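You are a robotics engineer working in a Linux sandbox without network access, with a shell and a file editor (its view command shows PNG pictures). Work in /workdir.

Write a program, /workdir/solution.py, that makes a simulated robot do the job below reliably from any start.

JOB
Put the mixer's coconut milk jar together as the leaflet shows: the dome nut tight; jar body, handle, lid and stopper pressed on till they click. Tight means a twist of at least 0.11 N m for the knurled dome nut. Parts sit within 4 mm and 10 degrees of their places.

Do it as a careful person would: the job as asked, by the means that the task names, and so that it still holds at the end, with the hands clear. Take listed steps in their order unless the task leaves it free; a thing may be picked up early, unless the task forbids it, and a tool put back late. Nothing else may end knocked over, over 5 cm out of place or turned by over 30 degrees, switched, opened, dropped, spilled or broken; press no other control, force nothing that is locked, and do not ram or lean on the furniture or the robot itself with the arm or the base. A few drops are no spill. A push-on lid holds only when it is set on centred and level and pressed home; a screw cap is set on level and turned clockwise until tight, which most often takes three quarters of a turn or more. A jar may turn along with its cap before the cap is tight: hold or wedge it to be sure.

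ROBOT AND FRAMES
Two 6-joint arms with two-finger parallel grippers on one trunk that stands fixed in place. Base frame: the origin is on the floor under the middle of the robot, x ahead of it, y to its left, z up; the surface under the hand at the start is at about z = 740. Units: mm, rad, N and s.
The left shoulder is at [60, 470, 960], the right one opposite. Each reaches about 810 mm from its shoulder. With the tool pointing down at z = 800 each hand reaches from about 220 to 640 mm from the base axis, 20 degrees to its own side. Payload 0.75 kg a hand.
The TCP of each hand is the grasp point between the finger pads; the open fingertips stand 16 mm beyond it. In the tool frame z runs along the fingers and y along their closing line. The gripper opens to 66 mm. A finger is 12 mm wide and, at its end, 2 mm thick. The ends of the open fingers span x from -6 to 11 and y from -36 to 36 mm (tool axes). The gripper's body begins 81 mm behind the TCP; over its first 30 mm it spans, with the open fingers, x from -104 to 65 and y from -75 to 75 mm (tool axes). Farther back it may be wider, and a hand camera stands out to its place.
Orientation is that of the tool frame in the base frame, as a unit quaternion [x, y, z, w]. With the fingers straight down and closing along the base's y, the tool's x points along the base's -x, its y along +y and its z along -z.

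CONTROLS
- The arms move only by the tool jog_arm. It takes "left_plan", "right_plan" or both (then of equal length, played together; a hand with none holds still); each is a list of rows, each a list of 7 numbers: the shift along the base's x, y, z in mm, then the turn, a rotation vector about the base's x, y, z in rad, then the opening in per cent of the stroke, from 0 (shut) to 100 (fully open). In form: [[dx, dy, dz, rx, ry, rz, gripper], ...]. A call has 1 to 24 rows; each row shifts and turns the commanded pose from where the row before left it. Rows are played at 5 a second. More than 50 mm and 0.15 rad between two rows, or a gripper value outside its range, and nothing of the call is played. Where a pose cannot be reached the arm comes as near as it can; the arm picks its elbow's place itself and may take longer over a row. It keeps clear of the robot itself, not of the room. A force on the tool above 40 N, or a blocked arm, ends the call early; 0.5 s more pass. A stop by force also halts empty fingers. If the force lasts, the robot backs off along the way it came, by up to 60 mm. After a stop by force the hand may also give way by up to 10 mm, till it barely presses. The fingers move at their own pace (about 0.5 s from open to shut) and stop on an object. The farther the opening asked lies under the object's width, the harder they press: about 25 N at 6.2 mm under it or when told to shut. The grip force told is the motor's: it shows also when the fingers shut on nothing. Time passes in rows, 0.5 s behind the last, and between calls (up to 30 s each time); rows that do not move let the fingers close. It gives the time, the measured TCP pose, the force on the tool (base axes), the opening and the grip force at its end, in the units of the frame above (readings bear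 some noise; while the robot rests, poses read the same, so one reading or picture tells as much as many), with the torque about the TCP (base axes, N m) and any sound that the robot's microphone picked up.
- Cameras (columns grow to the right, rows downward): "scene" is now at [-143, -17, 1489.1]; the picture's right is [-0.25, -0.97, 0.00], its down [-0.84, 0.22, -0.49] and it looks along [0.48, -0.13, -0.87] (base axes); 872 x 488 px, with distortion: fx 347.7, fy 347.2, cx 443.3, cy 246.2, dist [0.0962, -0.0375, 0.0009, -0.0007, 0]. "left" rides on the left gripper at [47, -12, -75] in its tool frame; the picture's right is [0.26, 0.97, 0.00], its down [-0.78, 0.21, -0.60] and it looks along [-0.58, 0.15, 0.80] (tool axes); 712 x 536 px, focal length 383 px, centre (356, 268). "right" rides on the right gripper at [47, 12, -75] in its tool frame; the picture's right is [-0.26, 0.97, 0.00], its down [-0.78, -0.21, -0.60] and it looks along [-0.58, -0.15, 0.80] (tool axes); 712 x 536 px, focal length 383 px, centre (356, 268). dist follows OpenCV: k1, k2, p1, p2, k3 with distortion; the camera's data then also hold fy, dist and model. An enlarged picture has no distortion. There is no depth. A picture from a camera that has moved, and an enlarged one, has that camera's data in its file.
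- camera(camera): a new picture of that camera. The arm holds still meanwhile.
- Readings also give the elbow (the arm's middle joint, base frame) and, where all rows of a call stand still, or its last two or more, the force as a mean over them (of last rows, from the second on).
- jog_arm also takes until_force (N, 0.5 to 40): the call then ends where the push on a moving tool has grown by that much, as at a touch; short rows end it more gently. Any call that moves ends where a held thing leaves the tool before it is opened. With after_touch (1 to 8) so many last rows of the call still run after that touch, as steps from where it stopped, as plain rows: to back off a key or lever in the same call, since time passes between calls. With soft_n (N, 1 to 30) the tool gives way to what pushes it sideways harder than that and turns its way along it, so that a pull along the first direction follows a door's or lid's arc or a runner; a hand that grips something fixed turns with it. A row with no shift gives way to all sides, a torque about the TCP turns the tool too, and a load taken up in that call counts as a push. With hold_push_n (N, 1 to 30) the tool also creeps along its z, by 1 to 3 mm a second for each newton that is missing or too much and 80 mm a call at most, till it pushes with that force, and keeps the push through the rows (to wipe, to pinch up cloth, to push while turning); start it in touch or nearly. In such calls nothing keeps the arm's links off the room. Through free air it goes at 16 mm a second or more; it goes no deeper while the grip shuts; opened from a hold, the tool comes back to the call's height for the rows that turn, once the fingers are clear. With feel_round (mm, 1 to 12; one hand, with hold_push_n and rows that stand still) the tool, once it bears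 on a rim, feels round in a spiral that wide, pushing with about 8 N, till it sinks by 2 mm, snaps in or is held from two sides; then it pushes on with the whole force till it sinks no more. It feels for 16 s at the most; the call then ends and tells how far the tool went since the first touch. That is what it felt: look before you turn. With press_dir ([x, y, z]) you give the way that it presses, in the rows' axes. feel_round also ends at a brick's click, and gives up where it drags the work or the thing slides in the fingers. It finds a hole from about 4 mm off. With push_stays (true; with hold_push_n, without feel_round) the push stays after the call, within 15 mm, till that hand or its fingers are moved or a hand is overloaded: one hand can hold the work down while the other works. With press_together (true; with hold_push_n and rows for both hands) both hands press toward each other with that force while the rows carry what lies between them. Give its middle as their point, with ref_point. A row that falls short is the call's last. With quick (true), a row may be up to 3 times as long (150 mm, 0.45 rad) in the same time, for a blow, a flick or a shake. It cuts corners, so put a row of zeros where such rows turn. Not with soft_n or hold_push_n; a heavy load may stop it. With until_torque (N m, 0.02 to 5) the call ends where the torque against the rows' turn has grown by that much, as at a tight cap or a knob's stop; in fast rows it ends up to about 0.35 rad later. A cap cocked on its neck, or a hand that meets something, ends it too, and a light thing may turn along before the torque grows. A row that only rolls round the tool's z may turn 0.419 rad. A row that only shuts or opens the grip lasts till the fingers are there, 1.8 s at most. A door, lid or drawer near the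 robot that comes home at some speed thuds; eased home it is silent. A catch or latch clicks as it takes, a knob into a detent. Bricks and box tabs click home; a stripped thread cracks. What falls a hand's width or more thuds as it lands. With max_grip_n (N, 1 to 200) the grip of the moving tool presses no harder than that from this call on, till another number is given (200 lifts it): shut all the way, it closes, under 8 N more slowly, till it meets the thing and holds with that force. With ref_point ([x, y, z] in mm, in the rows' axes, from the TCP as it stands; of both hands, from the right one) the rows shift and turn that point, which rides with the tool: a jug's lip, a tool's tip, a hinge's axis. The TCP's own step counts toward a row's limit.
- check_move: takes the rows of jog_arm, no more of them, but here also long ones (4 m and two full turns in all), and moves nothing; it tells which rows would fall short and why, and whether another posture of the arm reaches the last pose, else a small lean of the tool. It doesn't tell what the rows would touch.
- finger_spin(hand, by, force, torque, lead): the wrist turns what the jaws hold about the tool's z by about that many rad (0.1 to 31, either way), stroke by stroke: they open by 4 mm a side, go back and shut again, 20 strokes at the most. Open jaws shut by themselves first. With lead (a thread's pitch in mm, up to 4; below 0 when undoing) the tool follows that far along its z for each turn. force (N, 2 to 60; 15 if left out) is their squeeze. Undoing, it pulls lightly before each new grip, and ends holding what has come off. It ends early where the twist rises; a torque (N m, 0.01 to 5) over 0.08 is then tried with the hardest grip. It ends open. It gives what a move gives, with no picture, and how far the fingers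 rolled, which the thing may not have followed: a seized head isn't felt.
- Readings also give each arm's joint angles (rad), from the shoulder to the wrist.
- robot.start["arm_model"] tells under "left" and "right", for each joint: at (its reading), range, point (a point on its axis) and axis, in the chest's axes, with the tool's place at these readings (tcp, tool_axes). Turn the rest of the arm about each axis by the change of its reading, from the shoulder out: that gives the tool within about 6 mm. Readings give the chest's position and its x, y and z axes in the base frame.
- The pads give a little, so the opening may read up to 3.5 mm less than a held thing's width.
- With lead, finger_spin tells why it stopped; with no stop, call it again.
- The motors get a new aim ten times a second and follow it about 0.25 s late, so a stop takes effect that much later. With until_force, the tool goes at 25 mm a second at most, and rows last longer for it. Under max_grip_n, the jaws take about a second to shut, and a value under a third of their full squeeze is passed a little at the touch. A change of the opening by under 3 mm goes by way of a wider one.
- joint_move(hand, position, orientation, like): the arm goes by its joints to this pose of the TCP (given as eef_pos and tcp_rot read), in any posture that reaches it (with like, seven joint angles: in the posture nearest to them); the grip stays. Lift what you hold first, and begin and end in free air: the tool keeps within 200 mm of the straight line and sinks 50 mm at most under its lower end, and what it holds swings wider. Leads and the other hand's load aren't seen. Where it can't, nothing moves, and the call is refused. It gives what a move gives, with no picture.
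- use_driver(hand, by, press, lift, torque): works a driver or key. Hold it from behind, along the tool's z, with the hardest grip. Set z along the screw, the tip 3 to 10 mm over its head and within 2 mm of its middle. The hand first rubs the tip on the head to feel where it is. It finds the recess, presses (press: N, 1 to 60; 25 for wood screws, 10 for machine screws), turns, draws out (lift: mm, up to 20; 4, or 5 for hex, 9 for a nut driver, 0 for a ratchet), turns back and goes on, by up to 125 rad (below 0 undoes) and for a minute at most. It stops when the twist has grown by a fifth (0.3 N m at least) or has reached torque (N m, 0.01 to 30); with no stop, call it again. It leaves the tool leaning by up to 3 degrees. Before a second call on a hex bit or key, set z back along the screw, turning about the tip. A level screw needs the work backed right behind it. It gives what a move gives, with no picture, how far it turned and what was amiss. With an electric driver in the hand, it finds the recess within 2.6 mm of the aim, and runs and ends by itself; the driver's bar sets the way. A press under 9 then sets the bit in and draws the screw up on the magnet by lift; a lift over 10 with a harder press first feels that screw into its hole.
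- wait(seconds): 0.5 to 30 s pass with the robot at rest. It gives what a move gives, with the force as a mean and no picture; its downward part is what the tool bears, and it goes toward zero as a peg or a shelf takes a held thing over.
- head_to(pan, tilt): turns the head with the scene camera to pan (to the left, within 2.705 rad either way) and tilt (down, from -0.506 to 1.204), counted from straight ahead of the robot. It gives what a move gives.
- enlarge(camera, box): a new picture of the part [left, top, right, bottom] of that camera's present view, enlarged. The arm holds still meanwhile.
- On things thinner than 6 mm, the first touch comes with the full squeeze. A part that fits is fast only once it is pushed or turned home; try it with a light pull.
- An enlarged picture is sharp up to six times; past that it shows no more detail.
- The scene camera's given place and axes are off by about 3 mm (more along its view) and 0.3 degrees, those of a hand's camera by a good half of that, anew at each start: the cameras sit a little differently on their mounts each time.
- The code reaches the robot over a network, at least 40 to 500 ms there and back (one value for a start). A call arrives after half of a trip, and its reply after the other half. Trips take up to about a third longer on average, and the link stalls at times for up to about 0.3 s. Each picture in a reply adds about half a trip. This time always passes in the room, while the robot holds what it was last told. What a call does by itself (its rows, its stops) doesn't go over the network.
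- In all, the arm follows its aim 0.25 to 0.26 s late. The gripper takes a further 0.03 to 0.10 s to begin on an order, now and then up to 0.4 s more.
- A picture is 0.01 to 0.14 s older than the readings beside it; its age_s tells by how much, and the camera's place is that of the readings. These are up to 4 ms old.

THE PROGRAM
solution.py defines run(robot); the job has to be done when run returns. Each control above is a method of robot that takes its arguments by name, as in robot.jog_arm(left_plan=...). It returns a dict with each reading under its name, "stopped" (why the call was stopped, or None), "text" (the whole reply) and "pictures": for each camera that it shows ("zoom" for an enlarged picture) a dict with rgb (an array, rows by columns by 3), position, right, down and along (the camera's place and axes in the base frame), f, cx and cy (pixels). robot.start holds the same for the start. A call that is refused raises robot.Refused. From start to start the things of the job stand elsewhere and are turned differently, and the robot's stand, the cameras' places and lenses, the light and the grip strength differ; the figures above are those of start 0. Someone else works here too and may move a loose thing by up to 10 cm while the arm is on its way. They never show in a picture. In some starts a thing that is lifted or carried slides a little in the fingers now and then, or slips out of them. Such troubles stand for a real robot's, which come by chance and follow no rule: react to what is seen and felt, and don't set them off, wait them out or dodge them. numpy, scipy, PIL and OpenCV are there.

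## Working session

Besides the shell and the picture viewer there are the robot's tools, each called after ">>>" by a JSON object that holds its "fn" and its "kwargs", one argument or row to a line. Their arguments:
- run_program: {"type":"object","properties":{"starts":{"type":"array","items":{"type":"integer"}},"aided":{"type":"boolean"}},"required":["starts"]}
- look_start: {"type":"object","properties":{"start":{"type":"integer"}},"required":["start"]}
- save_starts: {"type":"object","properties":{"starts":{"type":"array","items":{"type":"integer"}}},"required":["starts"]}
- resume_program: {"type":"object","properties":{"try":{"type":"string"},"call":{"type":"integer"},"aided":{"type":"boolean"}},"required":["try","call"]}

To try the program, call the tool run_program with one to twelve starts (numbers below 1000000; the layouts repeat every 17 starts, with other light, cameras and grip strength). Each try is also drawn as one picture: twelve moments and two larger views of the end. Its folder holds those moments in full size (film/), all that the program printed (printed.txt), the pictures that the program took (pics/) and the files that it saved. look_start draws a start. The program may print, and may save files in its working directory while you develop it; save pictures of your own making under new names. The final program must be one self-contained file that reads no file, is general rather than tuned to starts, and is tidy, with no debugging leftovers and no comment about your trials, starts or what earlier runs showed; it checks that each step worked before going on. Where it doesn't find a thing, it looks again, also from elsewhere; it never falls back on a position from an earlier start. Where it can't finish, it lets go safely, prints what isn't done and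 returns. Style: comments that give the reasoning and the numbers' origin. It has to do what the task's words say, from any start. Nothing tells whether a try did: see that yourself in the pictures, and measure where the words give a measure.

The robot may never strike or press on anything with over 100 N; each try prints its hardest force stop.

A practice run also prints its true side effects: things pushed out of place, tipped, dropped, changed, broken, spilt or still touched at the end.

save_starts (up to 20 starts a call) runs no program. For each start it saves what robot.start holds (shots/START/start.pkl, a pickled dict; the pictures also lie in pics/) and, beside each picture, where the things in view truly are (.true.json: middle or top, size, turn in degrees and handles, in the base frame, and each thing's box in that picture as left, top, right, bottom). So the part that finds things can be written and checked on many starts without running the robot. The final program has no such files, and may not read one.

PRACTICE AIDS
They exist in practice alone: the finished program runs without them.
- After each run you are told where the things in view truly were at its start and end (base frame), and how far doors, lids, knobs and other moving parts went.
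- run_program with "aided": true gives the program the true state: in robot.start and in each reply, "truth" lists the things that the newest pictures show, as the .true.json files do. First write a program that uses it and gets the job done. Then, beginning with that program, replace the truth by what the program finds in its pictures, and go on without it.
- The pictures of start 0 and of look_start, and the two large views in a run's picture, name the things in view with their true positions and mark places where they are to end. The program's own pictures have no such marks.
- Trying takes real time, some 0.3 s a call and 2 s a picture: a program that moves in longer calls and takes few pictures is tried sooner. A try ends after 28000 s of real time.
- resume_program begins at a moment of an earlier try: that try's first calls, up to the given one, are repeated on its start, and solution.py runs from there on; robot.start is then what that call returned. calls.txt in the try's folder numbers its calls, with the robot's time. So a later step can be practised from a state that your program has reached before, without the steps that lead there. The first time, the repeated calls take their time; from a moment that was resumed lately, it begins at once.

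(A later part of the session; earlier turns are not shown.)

```bash
cd /workdir/dev; cat s42_parts.py s45_scene.py
```

```text
# ---------------------------------------------------------------------------
# The parts, each in its own frame: z up as it sits in the jar, origin in the
# middle of its underside. All sizes were measured in the cameras' pictures.
# ---------------------------------------------------------------------------
def beater(arms):
    """A hub with a square hole, and wire loops that point at the hole's sides."""
    hub = ring(STEEL, 3.8, 9.25, 0, 8)
    hub.crease[[0, 3]] = False
    loop = [(8.2, -3.1)] + [(24.1 + 4.2 * np.cos(a), 4.2 * np.sin(a)) for a in np.linspace(-90, 90, 5) * DEG] + [(8.2, 3.1)]
    wires = []
    for k in range(arms):
        corners = np.c_[loop, np.full(len(loop), 4.0)] @ rot(EZ * 2 * np.pi * k / arms).T
        wires += [wire(STEEL, a, b, 1.5) for a, b in zip(corners, corners[1:])]
    return [hub] + wires


def peg(at, radius):
    return Lathe(BROWN, [(0, 12), (8.3, 12), (8.3, 19), (radius, 19), (radius, 27), (0, 27)], at)


PEGS = {"bush": (-75, -100), "spacer": (-75, -35), "four-armed beater": (55, -100), "two-armed beater": (55, -20)}
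BOARD_TOP, PEG_SHOULDER = 12.0, 19.0
SHAPES = {
    "foot": [Lathe(BLUE, [(0, 0), (51.8, 0), (54.7, 30), (54.7, 46), (48.7, 46), (47.2, 44.5), (47.2, 30), (0, 30)]),
             ring(STEEL, 0, 37, 30, 30.8), ring(STEEL, 0, 10.6, 30.8, 33.5),
             box(STEEL, (-3.4, 3.4), (-3.4, 3.4), (33.5, 66.3)),
             Lathe(STEEL, [(0, 66.3), (2.9, 66.3), (2.9, 77), (1.9, 78), (0, 78)])]
    + [box(BLUE, (48, 66), (-7.7, 7.7), (12.6, 29.3), 2, k * np.pi / 2) for k in range(4)],
    "bush": [Lathe(BLACK, [(6.3, 0), (12, 0), (12.5, 0.5), (12.5, 8.5), (12, 9), (6.3, 9), (5.8, 8.5), (5.8, 0.5)])],
    "four-armed beater": beater(4),
    "spacer": [ring(BRASS, 5.4, 9.35, 0, 8)],
    "two-armed beater": beater(2),
    "nut": [Lathe(STEEL, [(0, 12), (3.9, 12), (3.9, 0), (11.8, 0), (11.8, 1.5), (12.4, 1.5), (12.4, 13.7), (12.1, 13.7),
                          (11, 18), (6, 19.4), (0, 20)])],
    "gasket": [ring(RED, 39.2, 46.2, 0, 8)],
    "sleeve": [ring(WHITE, 34, 37.2, 88.4, 98), ring(STEEL, 35.5, 36.5, 8, 88.4), ring(STEEL, 34, 37.2, 0, 8)],
    "body": [Lathe(STEEL, [(43.4, 0), (45.8, 0), (59.3, 103.8), (58.3, 105), (57, 105)]),
             box(BLUE, (56, 65), (-10.7, 10.7), (66.1, 85.7), 0.5), box(BLUE, (75.8, 79.3), (-10.7, 10.7), (66.1, 85.7), 0.5),
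             box(BLUE, (60, 79.3), (-10.7, -7.3), (66.1, 85.7), 0.5), box(BLUE, (60, 79.3), (7.3, 10.7), (66.1, 85.7), 0.5)],
    "handle": [box(BLUE, (35.7, 51.2), (-10.6, 10.6), (7, 86), 4.4), box(WHITE, (34, 52), (-10.7, 10.7), (0, 7.7), 2),
               box(BLUE, (0, 45), (-9.8, 9.8), (72.4, 86), 3.6), box(BLUE, (1, 11), (-7.1, 7.1), (54.5, 73.6), 0.5)],
    "lid": [Lathe(WHITE, [(13.3, 0), (55, 0), (55, 8.7), (61, 8.7), (61, 11.8), (18.8, 12.8), (13.3, 12.8)]),
            ring(BLUE, 13.3, 18.8, 12.8, 30)],
    "stopper": [Lathe(WHITE, [(0, 0), (11, 0), (13, 2.5), (13, 10.4), (19, 10.4), (19, 14), (17, 16.2), (9.8, 16.2),
                              (9.8, 30.5), (8.3, 32), (0, 32)])],
    "small board": [box(WOOD, (-120, 120), (-150, 150), (0, BOARD_TOP), 2.7)]
    + [peg(at, 2.8 if "beater" in name else 4) for name, at in PEGS.items()],
    "large board": [box(WOOD, (-135, 135), (-150, 150), (0, BOARD_TOP), 2.7),
                    box(BROWN, (44.6, 70.6), (-97.9, -72.9), (BOARD_TOP, 96), 0.5)],
    "leaflet": [Hull(WHITE, [(x, y + d, z) for x in (-210, 210) for y, z in ((0, 0), (122, 265)) for d in (0, 1)])],
}
FURNITURE = ("large board", "small board", "leaflet")
# The turn about z after which a part looks the same; the others are round.
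PERIODS = {"foot": np.pi / 2, "four-armed beater": np.pi / 2, "two-armed beater": np.pi,
           "body": 2 * np.pi, "handle": 2 * np.pi, **dict.fromkeys(FURNITURE, 2 * np.pi)}
# Besides upright, a part can rest on these faces of its hull: the direction in it that then points up.
RESTS = {"bush": [EX], "spacer": [EX], "nut": [EX, -EZ], "sleeve": [EX, -EZ], "body": [(0, 1, 0.13), -EZ],
         "lid": [-EZ, (0.4, 0, -0.92)], "stopper": [(0.86, 0, -0.51), (0.79, 0, 0.61), -EZ],
         "handle": [EY, -EY, (0.86, 0, 0.51), -EX, -EZ]}
# Those of its rests on which a part is steady enough to be set down for a new grip.
SET_DOWN = {"nut": [EZ, EX], "stopper": [EZ, (0.79, 0, 0.61), (0.86, 0, -0.51)], "handle": [EY, -EY, (0.86, 0, 0.51)],
            "sleeve": [EZ, EX], "body": [EZ, (0, 1, 0.13), (0, -1, 0.13)]}


def finger(side):
    """One finger in the tool frame, shut: a wedge-shaped blade and the boss it hangs from."""
    blade = [(x, y, 16.7) for x in (8.6, -1.7) for y in (0, 0.5)]
    blade += [(-28.6, 7.3, -60), (22, 4.7, -45), (-20, 28, -60), (20.5, 28.7, -45)]
    boss = [(19.3 + 11.7 * np.cos(a), y, -55 + 11.7 * np.sin(a)) for a in np.arange(0, 121, 30) * DEG for y in (7, 25)]
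    boss += [(x, y, -75) for x in (31, -5) for y in (9, 25)]
    return [Hull(FINGER, np.array(corners) * [1, side, 1]) for corners in (blade, boss)]


FINGERS = {side: finger(side) for side in (1, -1)}
# The rail, motor, bracket, camera and wrist in the tool frame, measured in the head camera's pictures.
HAND_BOXES = (((-20, 22), (-75, 75), (-104, -81)), ((-44, 20), (-22, 22), (-137, -104)), ((-118, -44), (-27, 27), (-146, -104)),
              ((22, 65), (-26, 26), (-98, -72)), ((-36, 36), (-36, 36), (-228, -137)))


class Part(Thing):
    """A thing on the table, with a cloud of surface points and the covariance of its pose."""

    def __init__(self, name):
        super().__init__(name, SHAPES[name])
        surfaces = [solid.surface(8 if solid.radius > 100 else 3) for solid in self.solids]
        self.points, self.normals = (np.vstack(column) for column in zip(*surfaces))
        self.materials = np.concatenate([np.full(len(p), s.material) for s, (p, _) in zip(self.solids, surfaces)])
        self.middle = (self.points.min(axis=0) + self.points.max(axis=0)) / 2
        self.radius = float(np.linalg.norm(self.points - self.middle, axis=1).max())
        self.period = PERIODS.get(name, 0)
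        self.ups = [EZ] + [unit(up) for up in RESTS.get(name, [])]
        # refuted are places where it seemed to be from afar, but was not.
        self.spread, self.refuted = None, []
        # With fewer of its edges agreeing than this it is not there. The nut's knurl mirrors the ground.
        self.least_share = 0.2 if name == "nut" else 0.35

    def centre(self):
        return apply(self.world(), self.middle)

    def cloud(self):
        return apply(self.world(), self.points)


# ---------------------------------------------------------------------------
# The scene: what lies where. A thing is searched for in two stages: its
# surface is laid over the picture's colours at many poses, and the best few of
# those are fitted to the edges, which decide.
# ---------------------------------------------------------------------------
class Colours:
    """For each material and pixel of a picture: how much the pixel speaks for (+1) or against (-1) it."""

    def __init__(self, picture, wide=None):
        """wide is the whole view of the same camera, where picture is a close-up."""
        self.picture, self.shrink = picture, max(1, round(picture.f / 700))
        features = cv2.resize(picture.features, None, fx=1 / self.shrink, fy=1 / self.shrink, interpolation=cv2.INTER_AREA)
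        # The table's green sets the white balance; nothing else is short of both red and blue.
        samples = cv2.GaussianBlur((wide or picture).features, (0, 0), 1.5)[::3, ::3].reshape(-1, 3)
        samples = samples[(samples[:, 1] < -0.07) & (samples[:, 2] < 0.02) & (samples[:, 1] + samples[:, 2] < -0.22)]
        features = cv2.GaussianBlur(features, (0, 0), 0.8) - (np.median(samples, axis=0) if len(samples) > 100 else [1.9, -0.2, -0.13])
        self.like = np.array([np.exp(-0.5 * np.sum(((features - c) / s) ** 2, axis=2), dtype=np.float32)
                              for c, s in zip(COLOURS, COLOUR_SPREADS)])
        green = cv2.morphologyEx((self.like[GREEN] > 0.3).astype(np.uint8), cv2.MORPH_OPEN, np.ones((7, 7)))
        self.table = np.full_like(green, wide is not None)
        if green.any():
            cv2.fillConvexPoly(self.table, cv2.convexHull(cv2.findNonZero(green)), 1)
        self.board, self.explained = np.zeros_like(green), np.zeros_like(green)

    def pixels(self, points):
        """Row and column of each point, and whether it falls in the picture."""
        pixels = np.round((self.picture.pixel_of(points) + 0.5) / self.shrink - 0.5).astype(np.int32)
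        kept = np.clip(pixels, 0, np.array(self.table.shape[::-1]) - 1)
        return kept[..., 1], kept[..., 0], np.all(kept == pixels, axis=-1)

    def explain(self, thing):
        """A thing has been found: its pixels are no evidence for another."""
        for solid in thing.solids:
            points = apply(thing.world(), solid.surface(4 if solid.radius < 100 else 8)[0])
            points = points[apply(inv(self.picture.camera.pose), points)[:, 2] > 30]
            pixels = (self.picture.pixel_of(points) / self.shrink).astype(np.int32)
            if thing.name in ("gasket", "foot"):
                # Something may lie inside these.
                cv2.polylines(self.explained, list(pixels[:, None].repeat(2, axis=1)), False, 1, 3)
            elif len(pixels):
                cv2.fillConvexPoly(self.board if solid.material == WOOD else self.explained, cv2.convexHull(pixels), 1)

    def weigh(self):
        ground = np.where(self.board > 0, self.like[WOOD], self.like[GREEN])
        gains = (self.like - ground - 0.03) / (self.like + ground + 0.03)
        # Steel may mirror the ground, and other things lie on the boards.
        gains[STEEL] = np.maximum(gains[STEEL], np.where(ground < 0.05, 0.3, -0.15) - self.like[[BLUE, RED]].sum(axis=0))
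        gains[WOOD] = np.maximum(gains[WOOD], 0.3 - 3 * ground).clip(-1)
        self.gains = np.where((self.explained > 0) | (self.table == 0), -0.05, gains).astype(np.float32)
        self.clutter = (self.like[[GREEN, WOOD]].max(axis=0) < 0.05) & (self.explained == 0)


# Large and plain things come first: what they explain cannot mislead the search for the others.
SEARCH_ORDER = ("leaflet", "large board", "small board", "foot", "lid", "gasket", "sleeve", "body", "handle", *PEGS, "stopper", "nut")
# The front and the top of the robot's own deck, as check_move tells them, and 25 mm for the error of the arms' readings.
DECK_X, DECK_Z = 168.0 + 25, 862.0 + 25


class Scene:
    def __init__(self):
        self.parts = {name: Part(name) for name in SHAPES}
        self.boards = [self.parts["large board"], self.parts["small board"]]
        # The x of the table's near edge.
        self.edge = None

    def __getitem__(self, name):
        return self.parts[name]

    def known(self):
        return [part for part in self.parts.values() if all(carrier.pose is not None for carrier in part.carriers())]

    def group(self, part):
        """A part and those that have been put on it."""
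        return [part] + [other for other in self.parts.values() if other.rides_with is part]

    def ground(self, points, margin=0.0):
        """The height of the table, of the deck or of a board (grown by margin) under each point."""
        level = np.where(points[..., 0] < DECK_X, DECK_Z, TABLE_Z)
        for board in self.boards:
            if board.pose is not None:
                local = np.abs(apply(inv(board.pose), points)[..., :2])
                level[np.all(local < board.points[:, :2].max(axis=0) + margin, axis=-1)] = TABLE_Z + BOARD_TOP
        return level

    def rest(self, part, eye):
        """One view tells a thing's distance poorly: slide it along the line of sight till it touches the ground."""
        sight = unit(part.centre() - eye)
        slides = np.arange(-40, 40, 0.25)
        cloud = part.cloud()
        low = cloud[cloud[:, 2] < cloud[:, 2].min() + BOARD_TOP + 1]
        slid = low[::len(low) // 300 + 1] + slides[:, None, None] * sight
        gap = (slid[..., 2] - self.ground(slid, -2)).min(axis=1)
        part.pose = shifted(part.pose, sight * slides[np.argmax(gap < 0.1) if gap.min() < 0.1 else -1])

    def proposals(self, part, colours, up):
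        """The poses, best first, at which a thing resting this way up covers pixels of its own colours."""
        picture, eye, gains = colours.picture, colours.picture.camera.pose[:3, 3], colours.gains
        group = self.group(part)
        frames = [np.eye(4)] + [rider.pose for rider in group[1:]]
        points = np.vstack([apply(T, p.points) for T, p in zip(frames, group)])
        normals = np.vstack([p.normals @ T[:3, :3].T for T, p in zip(frames, group)])
        materials = np.concatenate([p.materials for p in group])
        areas = np.linalg.norm(normals, axis=1)
        picks = np.random.default_rng(0).choice(len(points), 360, p=areas / areas.sum())
        stride = float(np.clip(part.radius / 9, 3, 16))
        spots = np.stack(np.meshgrid(np.arange(180, 800, stride), np.arange(-800, 560, stride), TABLE_Z), axis=-1).reshape(-1, 3)
        spots[:, 2] = TABLE_Z if part.name in FURNITURE else self.ground(spots)
        # Only spots near some pixels of the thing's main colour are worth trying.
        signs = cv2.morphologyEx((gains[np.bincount(materials, areas).argmax()] > 0.4).astype(np.uint8), cv2.MORPH_OPEN, np.ones((3, 3)))
        off_sign = np.minimum(cv2.distanceTransform(1 - signs, cv2.DIST_L2, 3), 1e4) * colours.shrink / picture.f
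        R = turn_between(up, EZ)
        spots[:, 2] += R[2] @ part.middle - (points @ R[2]).min()
        rows, columns, inside = colours.pixels(spots)
        spots = spots[(inside | (part.name == "leaflet")) & (
            off_sign[rows, columns] * np.linalg.norm(spots - eye, axis=1) < part.radius * (0.9 if part.name == "gasket" else 0.4))]
        period, found = max(p.period for p in group) if abs(up[2]) == 1 else 2 * np.pi, []
        # A thing must also end where it should: there is ground all round it, or in front of the leaflet.
        sideways, circle = unit(np.cross(spots - eye, EZ)), turns(EZ, np.arange(24) * 15 * DEG)[:, :, 0]
        halo = 1.2 * part.radius * (circle[:, :1] * sideways[:, None] + circle[:, 1:2] * unit(np.cross(spots - eye, sideways))[:, None])
        apron = np.array([(x, y, 0) for x in np.linspace(-200, 200, 12) for y in (-12, -30)]) - part.middle
        yaws = np.arange(0, max(period, 1e-3) * (len(spots) > 0), (6 if part.name in FURNITURE else 15) * DEG)
        # The leaflet leans away from its reader.
        for yaw in yaws[np.sin(yaws) < 0] if part.name == "leaflet" else yaws:
            R = rot(EZ * yaw) @ turn_between(up, EZ)
            facing = unit(eye - spots) @ (unit(normals[picks]) @ R.T).T
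            seen = np.flatnonzero(facing.max(axis=0) > 0.1)
            weights = np.maximum(facing[:, seen[:160]], 0) * len(seen) / len(seen[:160]) / len(picks)
            rows, columns, inside = colours.pixels(spots[:, None] + (points[picks[seen[:160]]] - part.middle) @ R.T)
            merits = np.sum(weights * inside * gains[materials[picks[seen[:160]]], rows, columns], axis=1)
            if part not in self.boards:
                rows, columns, _ = colours.pixels(spots[:, None] + (apron @ R.T if part.name == "leaflet" else halo))
                merits *= (1 - 0.9 * colours.clutter[rows, columns].mean(axis=1)) ** 2
            for _ in range(4):
                best = merits.argmax()
                found.append((merits[best], pose(spots[best] - R @ part.middle, R)))
                merits[np.linalg.norm(spots - spots[best], axis=1) < 0.5 * part.radius] = -1
        chosen = []
        for merit, T in sorted(found, key=lambda pair: -pair[0]):
            if merit > 0 and len(chosen) < 6 and not any(self._alike(part, T, other) for _, other in chosen):
                chosen.append((merit, T))
        return chosen

    @staticmethod
    def _alike(part, A, B):
        turn = norm(step_between(A, B)[3:]) if part.period else angle_between(A[:3, 2], B[:3, 2])
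        return norm(apply(A, part.middle) - apply(B, part.middle)) < 0.5 * part.radius and turn < 35 * DEG

    def refine(self, part, picture, others, within, resting=True):
        """Fit a thing that is within so many mm of its pose; tells the share of its edges that agree."""
        eye, group = picture.camera.pose[:3, 3], self.group(part)
        scale, reach = picture.f / norm(part.centre() - eye), min(within / 1.5, 14)
        level = part.name in FURNITURE or not resting
        shift, _ = best_shift(picture, group, others, within * scale)
        part.pose = shifted(part.pose, picture.point_at(picture.pixel_of(part.centre()) + shift, part.centre()[2]) - part.centre())
        for widths in ((0.7 * reach, 0.5 * reach), (0.4 * reach, 0.25 * reach, 2 / scale)):
            sight = unit(part.centre() - eye)
            prior = spread((reach, reach, 0.01 if level else reach), (0.01, 0.01, 10) if level else (7, 7, 20))
            if not level:
                prior[:3, :3] -= (reach ** 2 - 2.0 ** 2) * np.outer(sight, sight)
            shares, _ = fit([picture], group, others, {part: (part.pose, prior)}, np.maximum(np.array(widths) * scale, 2.5))
            if not level:
                self.rest(part, eye)
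        return overall(shares)

    def find_turn(self, part, pictures, hands):
        """Lugs and socket are small beside the round rest: try all turns, judged by their edges alone. Tells whether it turned the part."""
        start, results = part.pose, []
        marked = [member for member in self.group(part) if member.period]
        marks, rounds = ([Thing(member.name, [solid for solid in member.solids if isinstance(solid, kind)], np.eye(4), member)
                          for member in marked] for kind in (Hull, Lathe))
        hiding = rounds + list(hands) + [other for other in self.known() if other not in marked]
        period = max(member.period for member in marked)
        for yaw in np.arange(0, period, 3 * DEG):
            part.pose = start @ pose(R=rot(EZ * yaw))
            shares = agreement([Edges(picture, marks, hiding, 4.0) for picture in pictures], marks)
            # The present turn gets a lead of three edge points.
            results.append((sum((share - 0.4) * count for share, count in shares.values()) + 3 * (yaw == 0), -abs(wrap(yaw, period)), yaw))
        part.pose = start @ pose(R=rot(EZ * wrap(max(results)[2], period)))
        return max(results)[2] != 0

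    def search(self, part, colours, second=None, hands=()):
        """Find a thing anywhere in a picture; a second one from elsewhere helps to judge. Its pose is None if it is not there."""
        colours.weigh()
        picture, believed, part.pose = colours.picture, part.pose, None
        others, (upright, *lying) = self.known() + list(hands), [self.proposals(part, colours, up) for up in part.ups]
        candidates = upright + [candidate for found in lying for candidate in found[:3]]
        # The colours hardly tell which way round a board lies, or a steel part on its side.
        if part in self.boards:
            candidates += [(merit, T @ pose(R=rot(EZ * np.pi))) for merit, T in upright[:2]]
        if part.name in ("sleeve", "body") or part.name == "nut" and second is not None:
            candidates += [(merit, pose(apply(T, part.middle) - R @ part.middle, R))
                           for merit, T in lying[0][:1] for R in turns(EZ, np.arange(1, 16) * 22.5 * DEG) @ T[:3, :3]]
        top, results = max([merit for merit, _ in candidates], default=1), []
        camera = (second or picture).camera
        eye = camera.pose
        for merit, part.pose in candidates + [(top, believed)] * (believed is not None):
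            if merit < 0.4 * top:
                continue
            if part.pose is not believed or second is None:
                # The body's wall mirrors the ground, which leads its colour proposals astray.
                share = self.refine(part, picture, others, max(part.radius * (0.5 if part.name == "body" else 0.25), 6))
            if second is not None:
                # The two cameras may disagree by some millimetres on where they are.
                priors = {part: (part.pose, spread(5, 7)), second.camera: (eye, spread(2, 0.01))}
                share = overall(fit([picture, second], self.group(part), others, priors, (30, 20, 14, 9, 6, 4, 3))[0])
            if not any(norm(part.centre() - place) < 10 for place in part.refuted):
                # From afar, some parts look much the same upside down; upright is likelier.
                hunch = 0.3 * merit / top + 0.15 * (part.pose[2, 2] > 0.8)
                results.append((share + hunch * (1 if second is None else 0.1), share, part.pose, camera.pose))
            camera.pose = eye
        _, share, T, eye = max(results, key=lambda result: result[0], default=(0, 0, None, None))
        part.pose = None
        if share > part.least_share:
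            part.pose, camera.pose = T, eye
            self.settle(part, picture.camera.pose[:3, 3])
            if part.name in ("foot", "body"):
                self.find_turn(part, [picture] + [second] * (second is not None), hands)
        return results

    def settle(self, part, eye):
        """A thing that lies nearly flat on level ground lies quite flat: that fixes its height and tilt."""
        part.spread, sight = spread(3, 7), unit(part.centre() - eye)
        part.spread[:3, :3] += 7.0 ** 2 * np.outer(sight, sight)
        up = max(part.ups, key=lambda direction: part.pose[2, :3] @ direction)
        cloud = part.cloud()
        low = cloud[cloud[:, 2] < cloud[:, 2].min() + 9]
        ground = np.r_[self.ground(low, 6), self.ground(low, -6)]
        if part.name in FURNITURE:
            part.spread = spread((3, 3, 0.1), (0.05, 0.05, 2))
        elif np.abs(up).max() == 1 and part.pose[2, :3] @ up > np.cos(6 * DEG) and np.ptp(ground) == 0 and low[:, 2].min() < ground[0] + 12:
            R = turn_between(part.pose[:3, :3] @ up, EZ) @ part.pose[:3, :3]
            part.pose = pose(part.centre() - R @ part.middle, R)
            part.pose[2, 3] += ground[0] - part.cloud()[:, 2].min()
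            part.spread = spread((3, 3, 0.2), (0.2, 0.2, 6))

    def is_pegged(self, part):
        board = self["small board"]
        return (part.name in PEGS and part.pose is not None and board.pose is not None
                and norm(apply(board.pose, [*PEGS[part.name], PEG_SHOULDER]) - part.pose[:3, 3]) < 8 and part.pose[2, 2] > 0.95)

    def on_peg(self, part, picture):
        """Is one of the small parts on its peg? Its pose is set accordingly."""
        board = self["small board"]
        if board.pose is not None:
            part.pose = board.pose @ pose([*PEGS[part.name], PEG_SHOULDER])
            part.spread = spread((2, 2, 0.2), (0.5, 0.5, 6))
            # The peg itself must not pass for the part, so the colour has to fit, too.
            if self.refine(part, picture, self.known(), 3.0, resting=False) > part.least_share:
                return True
        part.pose = None
        return False

    def survey(self, picture):
        """Check all loose things against a picture of the table, and search for those that are not where they were."""
        colours, line = Colours(picture), np.array([(x, 0, TABLE_Z) for x in range(230, 400, 2)])
        # The table's front face is green, too, and makes it seem 12 mm nearer.
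        self.edge = line[colours.table[colours.pixels(line)[:2]].argmax(), 0] + 12
        loose = [self[name] for name in SEARCH_ORDER if self[name].rides_with is None]
        for part in loose:
            if part.pose is not None:
                if self.refine(part, picture, self.known(), 10.0, resting=False) > part.least_share + 0.1:
                    for member in self.group(part):
                        colours.explain(member)
                else:
                    part.pose = None
        for part in (part for part in loose if part.pose is None):
            if part.name not in PEGS or not self.on_peg(part, picture):
                self.search(part, colours)
            for member in self.group(part) if part.pose is not None else []:
                colours.explain(member)
```

```bash
cd /workdir/dev; cat s50_arm.py s55_link.py; cat x2.py efull.py edrop.py harness.py
```

```text
# ---------------------------------------------------------------------------
# An arm: where its hand truly is, and how to get it somewhere despite friction.
# ---------------------------------------------------------------------------
STROKE = 66.0
# The middle of the fingertips, in the tool frame.
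PAD = np.array([3.0, 0.0, 16.7])
# Each joint is a spring (N mm/rad) between its command and its link. Gravity
# pulls it past the command, by so many rad for each mm of the hand's lever, and
# it only starts once the command leads by its lost motion, which grows with
# that lever, too. All were fitted to moves between random postures.
STIFFNESS = np.array([43, 265, 227, 10.4, 37, 10.4]) * 1e3
SAG = np.array([0, 40, 28, 90, 70, 0]) * 1e-6
LOST_MOTION, LOST_MOTION_PER_MM = np.array([4, 2, 9, 2.5, 2, 5.5]) * 1e-3, np.array([0, 25, 0, 0, 0, 0]) * 1e-6
# The hand camera's nominal place and axes in the tool frame, from the robot's description.
MOUNTS = {name: pose((47.2, 12.5 * s, -75), Rotation.from_matrix(
    [[-0.2563 * s, -0.7758, -0.5765], [0.9666, -0.206 * s, -0.1526 * s], [0, -0.5964, 0.8027]]).as_matrix())
    for name, s in SIDE.items()}


class Arm:
    # The reading's error has a lasting part, as if each joint were misread, and
    # a passing part that belongs to one posture. Pictures tell about both.
    LASTING = np.diag(np.array([0.015, 0.015, 0.015, 0.045, 0.045, 0.045]) ** 2)
    PASSING = spread(2.0, 0.6)

    def __init__(self, link, name):
        self.link, self.name, self.side = link, name, SIDE[name]
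        self.camera, self.mount = Thing(name + " camera", []), MOUNTS[name]
        self.fingers = [Thing("finger", FINGERS[side], rides_with=self.camera) for side in (1, -1)]
        self.housing = Thing("hand", [box(FINGER, *spans) for spans in HAND_BOXES], inv(self.mount), self.camera)
        self.error = np.zeros(12)
        self.error_spread = block_diag(self.LASTING, self.PASSING)
        self.command, self.bias = None, np.zeros(6)
        # hold is the Move under way while the hand holds a part.
        self.opening, self.hold, self.q = STROKE, None, None

    def take_readings(self, reply):
        q = np.array(reply[self.name + "_joint angles"])[[0, 1, 3, 4, 5, 6]]
        # The position is told more finely than the joint angles are.
        q[:3] += np.linalg.lstsq(jacobian(self.side, q)[:3, :3],
                                 reply[self.name + "_eef_pos"] - forward(self.side, q)[:3, 3], rcond=0.02)[0]
        if self.q is not None:
            kept = np.exp(-np.abs(q - self.q).sum() / 3)
            fade = np.diag(np.r_[np.ones(6), np.full(6, kept)])
            self.error = fade @ self.error
            self.error_spread = fade @ self.error_spread @ fade + block_diag(np.zeros((6, 6)), (1 - kept ** 2) * self.PASSING)
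        self.q, self.width = q, reply[self.name + "_grip_width"]
        self.force, self.torque = np.array(reply[self.name + "_contact_force"]), np.array(reply[self.name + "_wrist_torque"])
        self.update()

    def update(self):
        self.tool = moved(forward(self.side, self.q + self.error[:6]), self.error[6:])
        self.camera.pose = self.tool @ self.mount
        for side, finger_ in zip((1, -1), self.fingers):
            finger_.pose = inv(self.mount) @ pose(EY * side * self.width / 2)

    def solids(self):
        return self.fingers + [self.housing]

    def calibrate(self, data):
        """The camera sits a little off its nominal place: the open finger blades in a picture tell by how much."""
        camera = Thing("mount", [], self.mount)
        blades = [Thing("blade", FINGERS[side][:1], pose(EY * side * self.width / 2)) for side in (1, -1)]
        fit([Picture(data, camera)], blades, blades, {camera: (self.mount, spread(1.5, 0.12))}, (20, 12, 7, 4, 3))
        self.mount = camera.pose
        self.update()

    def camera_prior(self):
        H = self._sensitivity()
        return self.camera.pose, H @ self.error_spread @ H.T + spread(0.2, 0.1)

    def _sensitivity(self):
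        return lever(self.tool[:3, :3] @ self.mount[:3, 3]) @ np.c_[jacobian(self.side, self.q), np.eye(6)]

    def learn(self, prior, covariance):
        """Take over the camera pose that a fit from this prior has left, as a Kalman filter would."""
        gain = self.error_spread @ self._sensitivity().T @ np.linalg.inv(prior[1])
        seen = self.camera.pose
        self.error = self.error + gain @ step_between(prior[0], seen)
        self.error_spread = self.error_spread - gain @ (prior[1] - covariance) @ gain.T
        self.error[6:] = step_between(forward(self.side, self.q + self.error[:6]), seen @ inv(self.mount))
        self.update()

    def joints_for(self, tool):
        q = inverse(self.side, within_reach(self.side, moved(tool, -self.error[6:]))) - self.error[:6]
        if not np.all((q > JOINT_LOW) & (q < JOINT_HIGH)):
            raise Setback("the %s arm cannot reach that far" % self.name)
        return q

    def command_for(self, q, way=0.0, push=(0, 0, 0)):
        """The pose to command so that the joints stand at q, on the verge of turning this way, and push so."""
        T, axes, points = chain(self.side, q)
        levers = np.sum(np.cross(T[:3, 3] - 110 * T[:3, 2] - points, -EZ) * axes, axis=1)
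        strain = np.sum(np.cross(apply(T, PAD) - points, push) * axes, axis=1) / STIFFNESS
        lead = np.clip(way + strain / 0.002, -1, 1) * (LOST_MOTION + LOST_MOTION_PER_MM * np.abs(levers))
        return forward(self.side, q - SAG * levers + self.bias + lead + strain)

    def anchor(self):
        """Rows only shift the commanded pose, which cannot be read. A joint move sets it to a known one."""
        self.bias = np.zeros(6)
        command = self.command_for(self.q)
        self.link.call("joint_move", hand=self.name, position=command[:3, 3].tolist(), like=np.insert(self.q, 2, 0).tolist(),
                       orientation=Rotation.from_matrix(command[:3, :3]).as_quat().tolist())
        self.command = command

    def play(self, commands):
        """Lead the commanded pose through these, a row for each or more where the robot's limits ask for it."""
        rows, before = [], self.command
        for command in commands:
            step = step_between(before, command)
            rolling = norm(command[:3, 2] - before[:3, 2]) + norm(step[:3]) < 1e-6
            count = int(max(norm(step[:3]) / 49, norm(step[3:]) / (0.41 if rolling else 0.148))) + 1
            rows += [step / count] * count
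            before = command
        for first in range(0, len(rows), 24):
            plan = [row.tolist() + [100 * self.opening / STROKE] for row in rows[first:first + 24]]
            reply = self.link.call("jog_arm", **{self.name + "_plan": plan})
            if reply["stopped"] or "out of reach" in reply["text"]:
                self.anchor()
                raise Setback("the %s arm was stopped: %s" % (self.name, reply["stopped"] or "out of reach"))
        self.command = before

    def follow(self, path, free=True, push=(0, 0, 0)):
        """Go through these joint angles. Joints that have nowhere to go are held amid their lost motion.

        Half of what a move through free air misses by is made up in the next.
        """
        q, way, commands = self.q, np.zeros(6), []
        for goal in path:
            q, way = goal, np.clip(way + (goal - q) / 0.002, -1, 1)
            commands.append(self.command_for(goal, way, push))
        self.play(commands)
        if free:
            self.bias += 0.5 * np.clip(q - self.q, -0.015, 0.015) * (np.abs(way) > 0.7)

    def line(self, goal, pace=40.0, free=True):
        """Go straight to a pose, by at most pace mm a row."""
        step = step_between(self.tool, goal)
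        count = int(max(norm(step[:3]) / pace, norm(step[3:]) / 0.12)) + 1
        self.follow([self.joints_for(moved(self.tool, step * (k + 1) / count)) for k in range(count)], free)

    def nudge(self, point, shift, roll):
        """Move a point that rides with the tool sideways by a millimetre or two, and roll the tool.

        The wrist joints alone do it: they have hardly any lost motion.
        """
        J = jacobian(self.side, self.q + self.error[:6], point)
        step = np.linalg.solve(np.vstack([J[:2, 3:], self.tool[:3, 2] @ J[3:, 3:]]), np.r_[shift[:2], roll])
        self.follow([self.q + np.r_[0, 0, 0, step]])

    def press(self, way, start, force):
        """Bear on what the hand touches, from one force to another by 2 N a row."""
        forces = np.linspace(start, force, int(abs(force - start) / 2) + 2)[1:]
        self.play([self.command_for(self.q, push=way * f) for f in forces])

    def roll(self, *stations, force=0.0):
        """Turn the last joint alone through these angles, while bearing down; tells the twist against it at the end."""
        stations = (self.q[5], *stations)
        angles = [angle for a, b in zip(stations, stations[1:]) for angle in np.linspace(a, b, int(abs(b - a) / 0.4) + 2)]
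        # Over rows that stand still the reading is a mean.
        self.follow([np.r_[self.q[:5], angle] for angle in angles + angles[-1:] * 3], free=False, push=-EZ * force)
        return -self.torque @ self.tool[:3, 2]

    def grip(self, opening):
        self.opening = opening
        self.play([self.command_for(self.q)])

    def swing(self, start, end):
        """Joint angles from start to end, one set for each row. All joints turn evenly, so none meets a limit."""
        along = [forward(self.side, start + (end - start) * share) for share in np.linspace(0, 1, 9)]
        steps = np.array([step_between(a, b) for a, b in zip(along, along[1:])])
        count = int(8 * max(np.linalg.norm(steps[:, :3], axis=1).max() / 42, np.linalg.norm(steps[:, 3:], axis=1).max() / 0.135)) + 1
        if np.abs(end - start).max() < 1e-6:
            return []
        # The first and last rows are half as long, to start and stop gently.
        return [start + (end - start) * min((k + 0.5) / count, 1) for k in range(count + 1)]


class Link:
    """The robot: passes calls on, keeps both arms' readings fresh and fetches pictures."""

    def __init__(self, robot):
        self.robot = robot
        self.arms = [Arm(self, name) for name in SIDE]
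        for arm in self.arms:
            arm.take_readings(robot.start)
            arm.calibrate(robot.start["pictures"][arm.name])
        self.lenses = {arm.name: self._lens(robot.start["pictures"][arm.name]) for arm in self.arms}
        self.head = Thing("scene camera", [])
        # +1 for each catch that was heard to take, -1 for each that came loose.
        self.catches = []
        for arm in self.arms:
            arm.anchor()

    @staticmethod
    def _lens(data):
        return {"f": data["f"], "centre": np.array([data["cx"], data["cy"]]), "dist": data.get("dist", (0, 0)),
                "size": np.array(data["rgb"].shape[1::-1])}

    def call(self, control, **arguments):
        try:
            reply = getattr(self.robot, control)(**arguments)
        except self.robot.Refused as refusal:
            raise Setback("the robot refused a call: %s" % refusal)
        heard = str(reply.get("heard"))
        self.catches += [1] * (heard.count("snap") + heard.count("click")) + [-1] * heard.count("pop")
        if "left_eef_pos" in reply:
            for arm in self.arms:
                arm.take_readings(reply)
        return reply

    def turn_head(self, pan, tilt):
        self.call("head_to", pan=pan, tilt=tilt)
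        data = self.call("camera", camera="scene")["pictures"]["scene"]
        self.lenses["scene"], self.head.pose = self._lens(data), camera_pose(data)

    def _pixels(self, name, camera, points):
        lens, X = self.lenses[name], apply(inv(camera.pose), points)
        flat = X[:, :2] / np.maximum(X[:, 2:], 10)
        r2 = np.minimum(np.sum(flat ** 2, axis=1, keepdims=True), 1.5)
        pixels = lens["f"] * flat * (1 + lens["dist"][0] * r2 + lens["dist"][1] * r2 ** 2) + lens["centre"]
        return np.clip(pixels, 0, lens["size"])

    def _enlarged(self, name, middle, zoom):
        size = self.lenses[name]["size"]
        half = size / (2 * np.clip(zoom, 1, 6))
        middle = np.clip(middle, half, size - half)
        corners = [int(round(v)) for v in np.r_[middle - half, middle + half]]
        return self.call("enlarge", camera=name, box=corners)["pictures"]["zoom"]

    def picture(self, arm):
        return Picture(self.call("camera", camera=arm.name)["pictures"][arm.name], arm.camera)

    def close_up(self, arm, points):
        """An enlarged picture that just shows the points: from an arm's camera, or else from the head."""
        name, camera = ("scene", self.head) if arm is None else (arm.name, arm.camera)
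        pixels = self._pixels(name, camera, points)
        low, high = pixels.min(axis=0), pixels.max(axis=0)
        return Picture(self._enlarged(name, (low + high) / 2, (self.lenses[name]["size"] / (high - low + 1)).min()), camera)

    def mosaic(self, points, grid):
        """One large picture of the points from the head, pieced together from a grid of enlarged ones."""
        pixels = self._pixels("scene", self.head, points)
        low, cell = pixels.min(axis=0), np.ptp(pixels, axis=0) / grid
        zoom = (self.lenses["scene"]["size"] / (1.08 * cell)).min()
        tiles = [self._enlarged("scene", low + cell * (np.array(index) + 0.5), zoom) for index in np.ndindex(*grid)]
        return Picture(stitched(tiles), self.head)


def stitched(tiles):
    """Enlarged pictures share one viewpoint and have no distortion, so they differ by scale and shift only."""
    f = min(tile["f"] for tile in tiles)
    corners = [(np.array([(0, 0), tile["rgb"].shape[1::-1]]) - [tile["cx"], tile["cy"]]) * f / tile["f"] for tile in tiles]
    centre = -np.min(corners, axis=(0, 1))
    width, height = (np.max(corners, axis=(0, 1)) + centre).astype(int)
    rgb = np.zeros((height, width, 3), np.uint8)
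    for tile, (corner, _) in zip(tiles, corners):
        scale = f / tile["f"]
        warp = np.c_[np.eye(2) * scale, corner + centre + 0.5 * (scale - 1)]
        layer = cv2.warpAffine(tile["rgb"], warp, (width, height), flags=cv2.INTER_CUBIC, borderMode=cv2.BORDER_REPLICATE)
        covered = cv2.warpAffine(np.ones(tile["rgb"].shape[:2], np.uint8), warp, (width, height), flags=cv2.INTER_NEAREST)
        rgb[covered > 0] = layer[covered > 0]
    return {"rgb": rgb, "f": f, "cx": centre[0], "cy": centre[1]}


# ---- logging hooks
NSHOT=[0]; LOGF=open('log.txt','w')
def lg(*a): print(*a,file=LOGF,flush=True)
def tr(*names):
    t=RB.last.get('truth'); t=t['things'] if isinstance(t,dict) else t
    return ' TRUE '+' | '.join('%s %s y%s t%s'%(x['name'][-6:],[int(v) for v in x['centre']],x['yaw'],x['tilt']) for x in t if any(n in x['name'] for n in names) and 'board' not in x['name'] and 'leaflet' not in x['name']) if t else ''
def shot(pics,H,things=None):
    NSHOT[0]+=1; allt=H.scene.known()+H.hands(); show=H.scene.known()+[f for a in H.arms for f in a.fingers]
    ims=[draw(p,show,allt,spacing=7) for p in pics]; cv2.imwrite('look%03d.jpg'%NSHOT[0],np.hstack([cv2.resize(i,None,fx=480/len(i),fy=480/len(i))[:479] for i in ims]),[1,80])
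def hook(cls,name):
    def deco(f):
        orig=getattr(cls,name); setattr(cls,name,lambda *a,**k:f(orig,*a,**k))
    return deco
D=lambda s:'%.1fmm %.1fd'%(norm(s[:3]),norm(s[3:])/DEG)
def where(p): return 'NONE' if p.pose is None else '%s y%.0f t%.0f'%(p.centre().round(),yaw_of(p.world())/DEG,angle_between(p.world()[:3,2],EZ)/DEG)
CUR=[None]
@hook(Handler,'look')
def _(o,H,arm,close=None,seek=None,**k):
    before=arm.tool; rel={p:p.pose for p in H.scene.known()}
    sh=o(H,arm,close,seek,**k); shot(H.pictures,H); st=CUR[0]
    W=[p for p in sh if p in (close,seek) or (st and p.name in (st.name,st.on)) or (not st and p.name=='foot')]
    off=H.offset(st).round(1) if st and H.scene[st.name].pose is not None and norm(H.offset(st)[:2])<30 else None
    lg('  L%d #%d'%(NSHOT[0],RB.count()),arm.name[0],D(step_between(before,arm.tool)),'|',' | '.join('%s %.2f/%d %s'%(p.name[:6],*sh[p],D(step_between(rel[p],p.pose))) for p in W),'' if off is None else 'off %s rot %s'%(off,(step_between(H.seat(st),H.scene[st.name].world())[3:]/DEG).round(1)),tr(st.name,st.on) if off is not None else '')
    return sh
@hook(Handler,'survey')
def _(o,H):
    m=H.link.mosaic; P=[]
    def mm(*a): P.append(m(*a)); return P[-1]
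    H.link.mosaic=mm; o(H); del H.link.mosaic; NSHOT[0]+=1; cv2.imwrite('look%03d.jpg'%NSHOT[0],draw(P[0],H.scene.known(),H.scene.known()))
    lg('SURVEY L%d #%d'%(NSHOT[0],RB.count()),'; '.join('%s %s'%(n[:6],where(p)) for n,p in H.scene.parts.items() if p.rides_with is None))
@hook(Scene,'search')
def _(o,sc,part,colours,second=None,hands=()):
    b=where(part); t=time.time(); r=o(sc,part,colours,second,hands)
    if hands:
        shot([colours.picture]+[second]*(second is not None),HH[0])
        lg(' INSPECT L%d #%d %.0fs'%(NSHOT[0],RB.count(),time.time()-t),part.name,b,'->',where(part),['%.2f t%.0f'%(s,angle_between(T[:3,2],EZ)/DEG) for _,s,T,_ in sorted(r,key=lambda r:-r[0])[:4]],tr(part.name))
    return r
@hook(Planner,'plan')
def _(o,P,*a,**k):
    t=time.time(); m,c=o(P,*a,**k); L=lambda T,i: round(angle_between((T@P.grips.poses[i])[:3,2],-EZ)/DEG)
    lg(' PLAN %s %.1fs cost %.1f'%(P.part.name,time.time()-t,c),' '.join('(%s %d %d>%d %s%s)'%(x.arm.name[0],x.index,L(x.start,x.index),L(x.goal,x.index),x.goal[:2,3].round(),' AIR' if x.in_air else '' if x.final else x.goal[2,:3].round(1)) for x in m)); return m,c
@hook(Handler,'take')
def _(o,H,m):
    o(H,m); lg(' TOOK w%.1f'%m.arm.width,'q',m.arm.q,'inhand',(step_between(inv(m.grip),inv(m.arm.tool)@m.part.world())*[1,1,1,57.3,57.3,57.3]).round(1),where(m.part),tr(m.part.name))
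@hook(Link,'call')
def _(o,L,control,**k):
    r=o(L,control,**k)
    for l in r['text'].split('\n'):
        if 'heard' in l: lg('  #%d'%RB.count(),l[:100],[a.force for a in L.arms if a.hold])
    if r['stopped']: lg('  #%d STOP'%RB.count(),r['stopped'])
    return r
@hook(Arm,'press')
def _(o,a,w,s,f): o(a,w,s,f); lg('  press',f,a.force,a.tool[:3,3].round(1),'w %.1f'%a.width,tr(CUR[0].name,CUR[0].on))
@hook(Arm,'roll')
def _(o,a,*to,**k): t=o(a,*to,**k); lg('  roll',k,'twist %.3f'%t,'z %.1f w %.1f'%(a.tool[2,3],a.width),a.force); return t
@hook(Job,'misfit')
def _(o,H,a,s): m=o(H,a,s); lg(' MISFIT %.1f'%m); return m
@hook(Job,'insert')
def _(o,H,arm,step): lg(' INSERT q',arm.q); checkpoint('in_'+step.name[:4],(H.link,H)); o(H,arm,step)
@hook(Job,'fit_part')
def _(o,H,step):
    CUR[0]=step; lg('=====',step.name,'#%d'%RB.count(),'t%.0f'%RB.clock)
    if step.name not in SEEN_CP: SEEN_CP.add(step.name); checkpoint(step.name[:4],(H.link,H))
    try: o(H,step)
    except Setback as e: lg('SETBACK #%d'%RB.count(),e,'@',[f.name for f in traceback.extract_tb(e.__traceback__) if f.name not in('_','<lambda>')]); raise
    lg(' DONE',tr(step.name,step.on)); print(step.name[:4],end=' ')
SEEN_CP=set(); HH=[None]
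def steps_from(H,name,only=None):
    HH[0]=H; k=[s.name[:4] for s in STEPS].index(name[:4])
    for step in STEPS[k:][:only]: H.attempt(H.fit_part,step)
    H.withdraw()
@hook(Job,'work')
def _(o,H):
    HH[0]=H
    try: o(H)
    finally:
        import resource; lg('END t%.0f calls %d cpu %.0f mem %d catches %s'%(RB.clock,RB.count(),time.process_time(),resource.getrusage(0).ru_maxrss/1024,H.link.catches))
@hook(Job,'site_foot')
def _(o,H):
    try: o(H)
    except Setback as e: lg('SETBACK #%d'%RB.count(),e,'@',[f.name for f in traceback.extract_tb(e.__traceback__) if f.name not in('_','<lambda>')]); raise
NSET=[0]; MAXSET=[5]
@hook(Handler,'recover')
def _(o,H):
    NSET[0]+=1
    if NSET[0]>MAXSET[0]: raise RuntimeError('dev abort')
    lg('RECOVER #%d'%RB.count()); o(H)
@hook(Scene,'find_turn')
def _(o,sc,part,*a):
    b=part.world(); r=o(sc,part,*a)
    if r: lg('  TURN',part.name,'%.0f'%(wrap(yaw_of(part.world())-yaw_of(b))/DEG))
    return r
@hook(Handler,'sight_hand')
def _(o,H,arm,*a):
    b=arm.camera.pose; o(H,arm,*a)
    if arm.camera.pose is not b: lg('  SIGHT',D(step_between(b,arm.camera.pose)))
@hook(Handler,'reconsider')
def _(o,H,part,*a):
    b=part.pose; r=o(H,part,*a)
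    if r and len(a[0])>1: lg('  RECONSIDER',part.name,D(step_between(b,part.pose)))
    return r
import fcntl,ctypes
_libc=ctypes.CDLL('libc.so.6'); _libc.mallopt(-3,1<<20); _libc.mallopt(-1,4<<20)
@hook(Handler,'survey')
def _(o,H):
    for a in H.arms: H.park(a)
    with open('/tmp/survey%d.lock'%(os.getpid()%3),'w') as f:
        fcntl.flock(f,fcntl.LOCK_EX); o(H)
    _libc.malloc_trim(0)
def main(rb): job_run(rb)
START=int(os.getcwd().split('start')[-1]); DROPS={48:'body',50:'sleeve'}
def main(rb):
    if START not in DROPS: return job_run(rb)
    H=HH[0]=Job(rb); H.attempt(H.survey); H.attempt(H.site_foot); part=H.scene[DROPS[START]]
    def lay():
        H.inspect(part); goals=Planner(H.scene,H.arms,part).rests()[1]
        H.set_down(H.fetch(part,lambda:goals,fitting=False,seen=True))
    CUR[0]=[s for s in STEPS if s.name==part.name][0]
    H.attempt(lay); part.pose=None; lg('LAID'); H.recover()
    for step in STEPS[6:]:
        if step.name=='sleeve' and part.name=='body': continue
        H.heard_before=len(H.link.catches); H.attempt(H.fit_part,step)
    H.withdraw()

# ======================= development harness =======================
import pickle, time, os, traceback, sys, json, glob
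np.set_printoptions(precision=2,suppress=True,linewidth=200)
exec(open('/workdir/dev/dbg.py').read())
class Log:
    def __init__(s,robot,base=0):
        s.r=robot; s.start=robot.start; s.Refused=robot.Refused; s.log=[('start',{},s.strip(robot.start))]; s.base=base; s.last=robot.start; s.clock=0
    def strip(s,d):
        d=dict(d); d['pictures']={c:{k:v for k,v in p.items() if k!='rgb'} for c,p in d.get('pictures',{}).items()}; return d
    def __getattr__(s,n):
        def f(**k):
            r=getattr(s.r,n)(**k); s.log.append((n,k,s.strip(r))); s.last=r; s.clock=r.get('clock',s.clock)
            return r
        return f
    def count(s): return s.base+len(s.log)-1
    def save(s): pickle.dump(s.log,open('log.pkl','wb'))
def ori(yaw=0,lean=0,side=0):
    return rot(EZ*yaw*DEG)@rot(-EY*lean*DEG)@rot(EX*side*DEG)@np.diag([-1.,1,-1])
class _P(pickle.Pickler):
    def persistent_id(s,o):
        if isinstance(o,Log): return 'robot'
        if isinstance(o,Picture): return 'none'
        if isinstance(o,type) and globals().get(o.__name__) is o: return 'class:'+o.__name__
        if isinstance(o,Step): return 'step:%d'%STEPS.index(o)
        if isinstance(o,(Lathe,Hull)): return _solid_ids.get(id(o))
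class _U(pickle.Unpickler):
    def persistent_load(s,i):
        if i=='robot': return RB
        if i=='none': return None
        if i.startswith('step:'): return STEPS[int(i[5:])]
        if i.startswith('class:'): return globals()[i[6:]]
        _,n,k=i.split(':'); return (SHAPES[n] if n in SHAPES else FINGERS[int(n)])[int(k)]
_solid_ids={id(o):'solid:%s:%d'%(n,k) for D in (SHAPES,FINGERS) for n,l in D.items() for k,o in enumerate(l)}
def checkpoint(name,state):
    _P(open("cp_%s.pkl"%name,"wb")).dump((RB.count(),state)); lg('[cp %s call %d]'%(name,RB.count()))
def restore(run_,name):
    n,state=_U(open('/workdir/runs/%s/cp_%s.pkl'%(run_,name),'rb')).load(); RB.base=n
    for a in state[0].arms: a.take_readings(RB.start)
    if not hasattr(state[0],'catches'): state[0].catches=[1]*getattr(state[0],'snaps',0)
    return state
job_run=run
def run(robot):
    global RB
    RB=Log(robot)
    try: main(RB)
    except Exception as e: lg(traceback.format_exc()); print('EXC',repr(e)[:200])
    finally: RB.save()
```

```bash
cd /workdir; grep -h "TURN" runs/04[5-9]*/log.txt | sort | uniq -c | sort -rn | head -30; grep -n "TURN body" runs/04[5-9]*/log.txt; grep -c SIGHT runs/049*/log.txt; tail -40 runs/049_start49/log.txt | cut -c1-260
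```

```text
      5   TURN foot 12
      4   TURN foot 15
      2   TURN foot 9
      2   TURN foot 21
      1   TURN foot 6
      1   TURN foot 36
      1   TURN foot 30
      1   TURN foot 3
      1   TURN foot 24
      1   TURN foot -15
      1   TURN foot -12
      1   TURN body 60
      1   TURN body 39
      1   TURN body 27
      1   TURN body 15
      1   TURN body 105
      1   TURN body -99
      1   TURN body -96
      1   TURN body -9
      1   TURN body -81
      1   TURN body -72
      1   TURN body -4
      1   TURN body -3
      1   TURN body -12
runs/046_start34/log.txt:1:  TURN body -81
runs/046_start36/log.txt:1:  TURN body 105
runs/046_start39/log.txt:2:  TURN body 27
runs/048_start46/log.txt:235:  TURN body 15
runs/049_start48/log.txt:34:  TURN body -4
runs/049_start48/log.txt:78:  TURN body -3
runs/049_start48/log.txt:83:  TURN body -99
runs/049_start48/log.txt:118:  TURN body -72
runs/049_start49/log.txt:2:  TURN body 60
runs/049_start49/log.txt:214:  TURN body 39
runs/049_start58/log.txt:2:  TURN body -96
runs/049_start59/log.txt:1:  TURN body -9
runs/049_start60/log.txt:2:  TURN body -12
runs/049_start47/log.txt:0
runs/049_start48/log.txt:4
runs/049_start49/log.txt:0
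runs/049_start50/log.txt:2
runs/049_start57/log.txt:2
runs/049_start58/log.txt:0
runs/049_start59/log.txt:0
runs/049_start60/log.txt:2
runs/049_start61/log.txt:2
runs/049_start62/log.txt:1
 PLAN handle 2.5s cost 20.8 (r 221 12>1 [ 561. -348.][0.9 0.  0.5]) (r 17 59>0 [ 418. -173.])
 PLAN handle 2.7s cost 20.7 (r 221 12>1 [ 561. -360.][0.9 0.  0.5]) (r 17 59>0 [ 495. -222.])
 PLAN body 11.1s cost 14.8 (r 281 24>41 [ 481. -159.])
SETBACK #544 the right arm cannot reach that far @ ['fit_part', 'put_on', 'fetch', 'joints_for']
RECOVER #544
SURVEY L128 #550 foot [ 481. -159.  779.] y12 t0; handle [429.  -2. 762.] y-146 t48; lid [452. 261. 767.] y-1 t4; stoppe [407. -91. 756.] y-0 t0; small  [ 478. -352.  753.] y-92 t0; large  [496. 133. 788.] y-88 t0; leafle [ 793. -190.  873.] y-79 t0
===== body #550 t794
 PLAN handle 1.9s cost 41.5 (r 60 32>35 [380. -12.] AIR) (l 19 25>39 [453. 111.][0.9 0.  0.5]) (l 60 21>35 [380.  12.] AIR) (r 16 55>10 [ 544. -145.])
 PLAN handle 2.0s cost 25.0 (r 60 32>21 [ 525. -384.][0.9 0.  0.5]) (r 17 59>0 [468. -96.])
 PLAN handle 1.4s cost 20.8 (r 221 12>1 [ 561. -348.][0.9 0.  0.5]) (r 17 59>0 [ 419. -173.])
 PLAN handle 2.8s cost 20.7 (r 221 12>1 [ 561. -360.][0.9 0.  0.5]) (r 17 59>0 [ 495. -222.])
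 PLAN body 18.3s cost 14.8 (r 281 24>41 [ 481. -159.])
SETBACK #550 the right arm cannot reach that far @ ['fit_part', 'put_on', 'fetch', 'joints_for']
END t794 calls 550 cpu 400 mem 339 catches []
 PLAN body 463.3s cost 11.3 (r 281 24>53 [ 555. -386.])
  #551 STOP stopped in row 24 (right hand): the force on the tool passed its limit at 40 N (the readings are from after the stop); the commanded pose is now the measured one
Traceback (most recent call last):
  File "solution.py", line 2345, in run
    try: main(RB)
         ~~~~^^^^
  File "solution.py", line 2459, in main
    if START not in DROPS: return job_run(rb)
                                  ~~~~~~~^^^^
  File "solution.py", line 2290, in run
    stage()
    ~~~~~^^
  File "solution.py", line 2288, in <lambda>
    for stage in (job.work, lambda: job.attempt(job.withdraw)):
                                    ~~~~~~~~~~~^^^^^^^^^^^^^^
  File "solution.py", line 2255, in attempt
    self.recover()
    ~~~~~~~~~~~~^^
  File "solution.py", line 2359, in <lambda>
    orig=getattr(cls,name); setattr(cls,name,lambda *a,**k:f(orig,*a,**k))
                                                           ~^^^^^^^^^^^^^
  File "solution.py", line 2433, in _
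    if NSET[0]>MAXSET[0]: raise RuntimeError('dev abort')
                          ^^^^^^^^^^^^^^^^^^^^^^^^^^^^^^^
RuntimeError: dev abort
```

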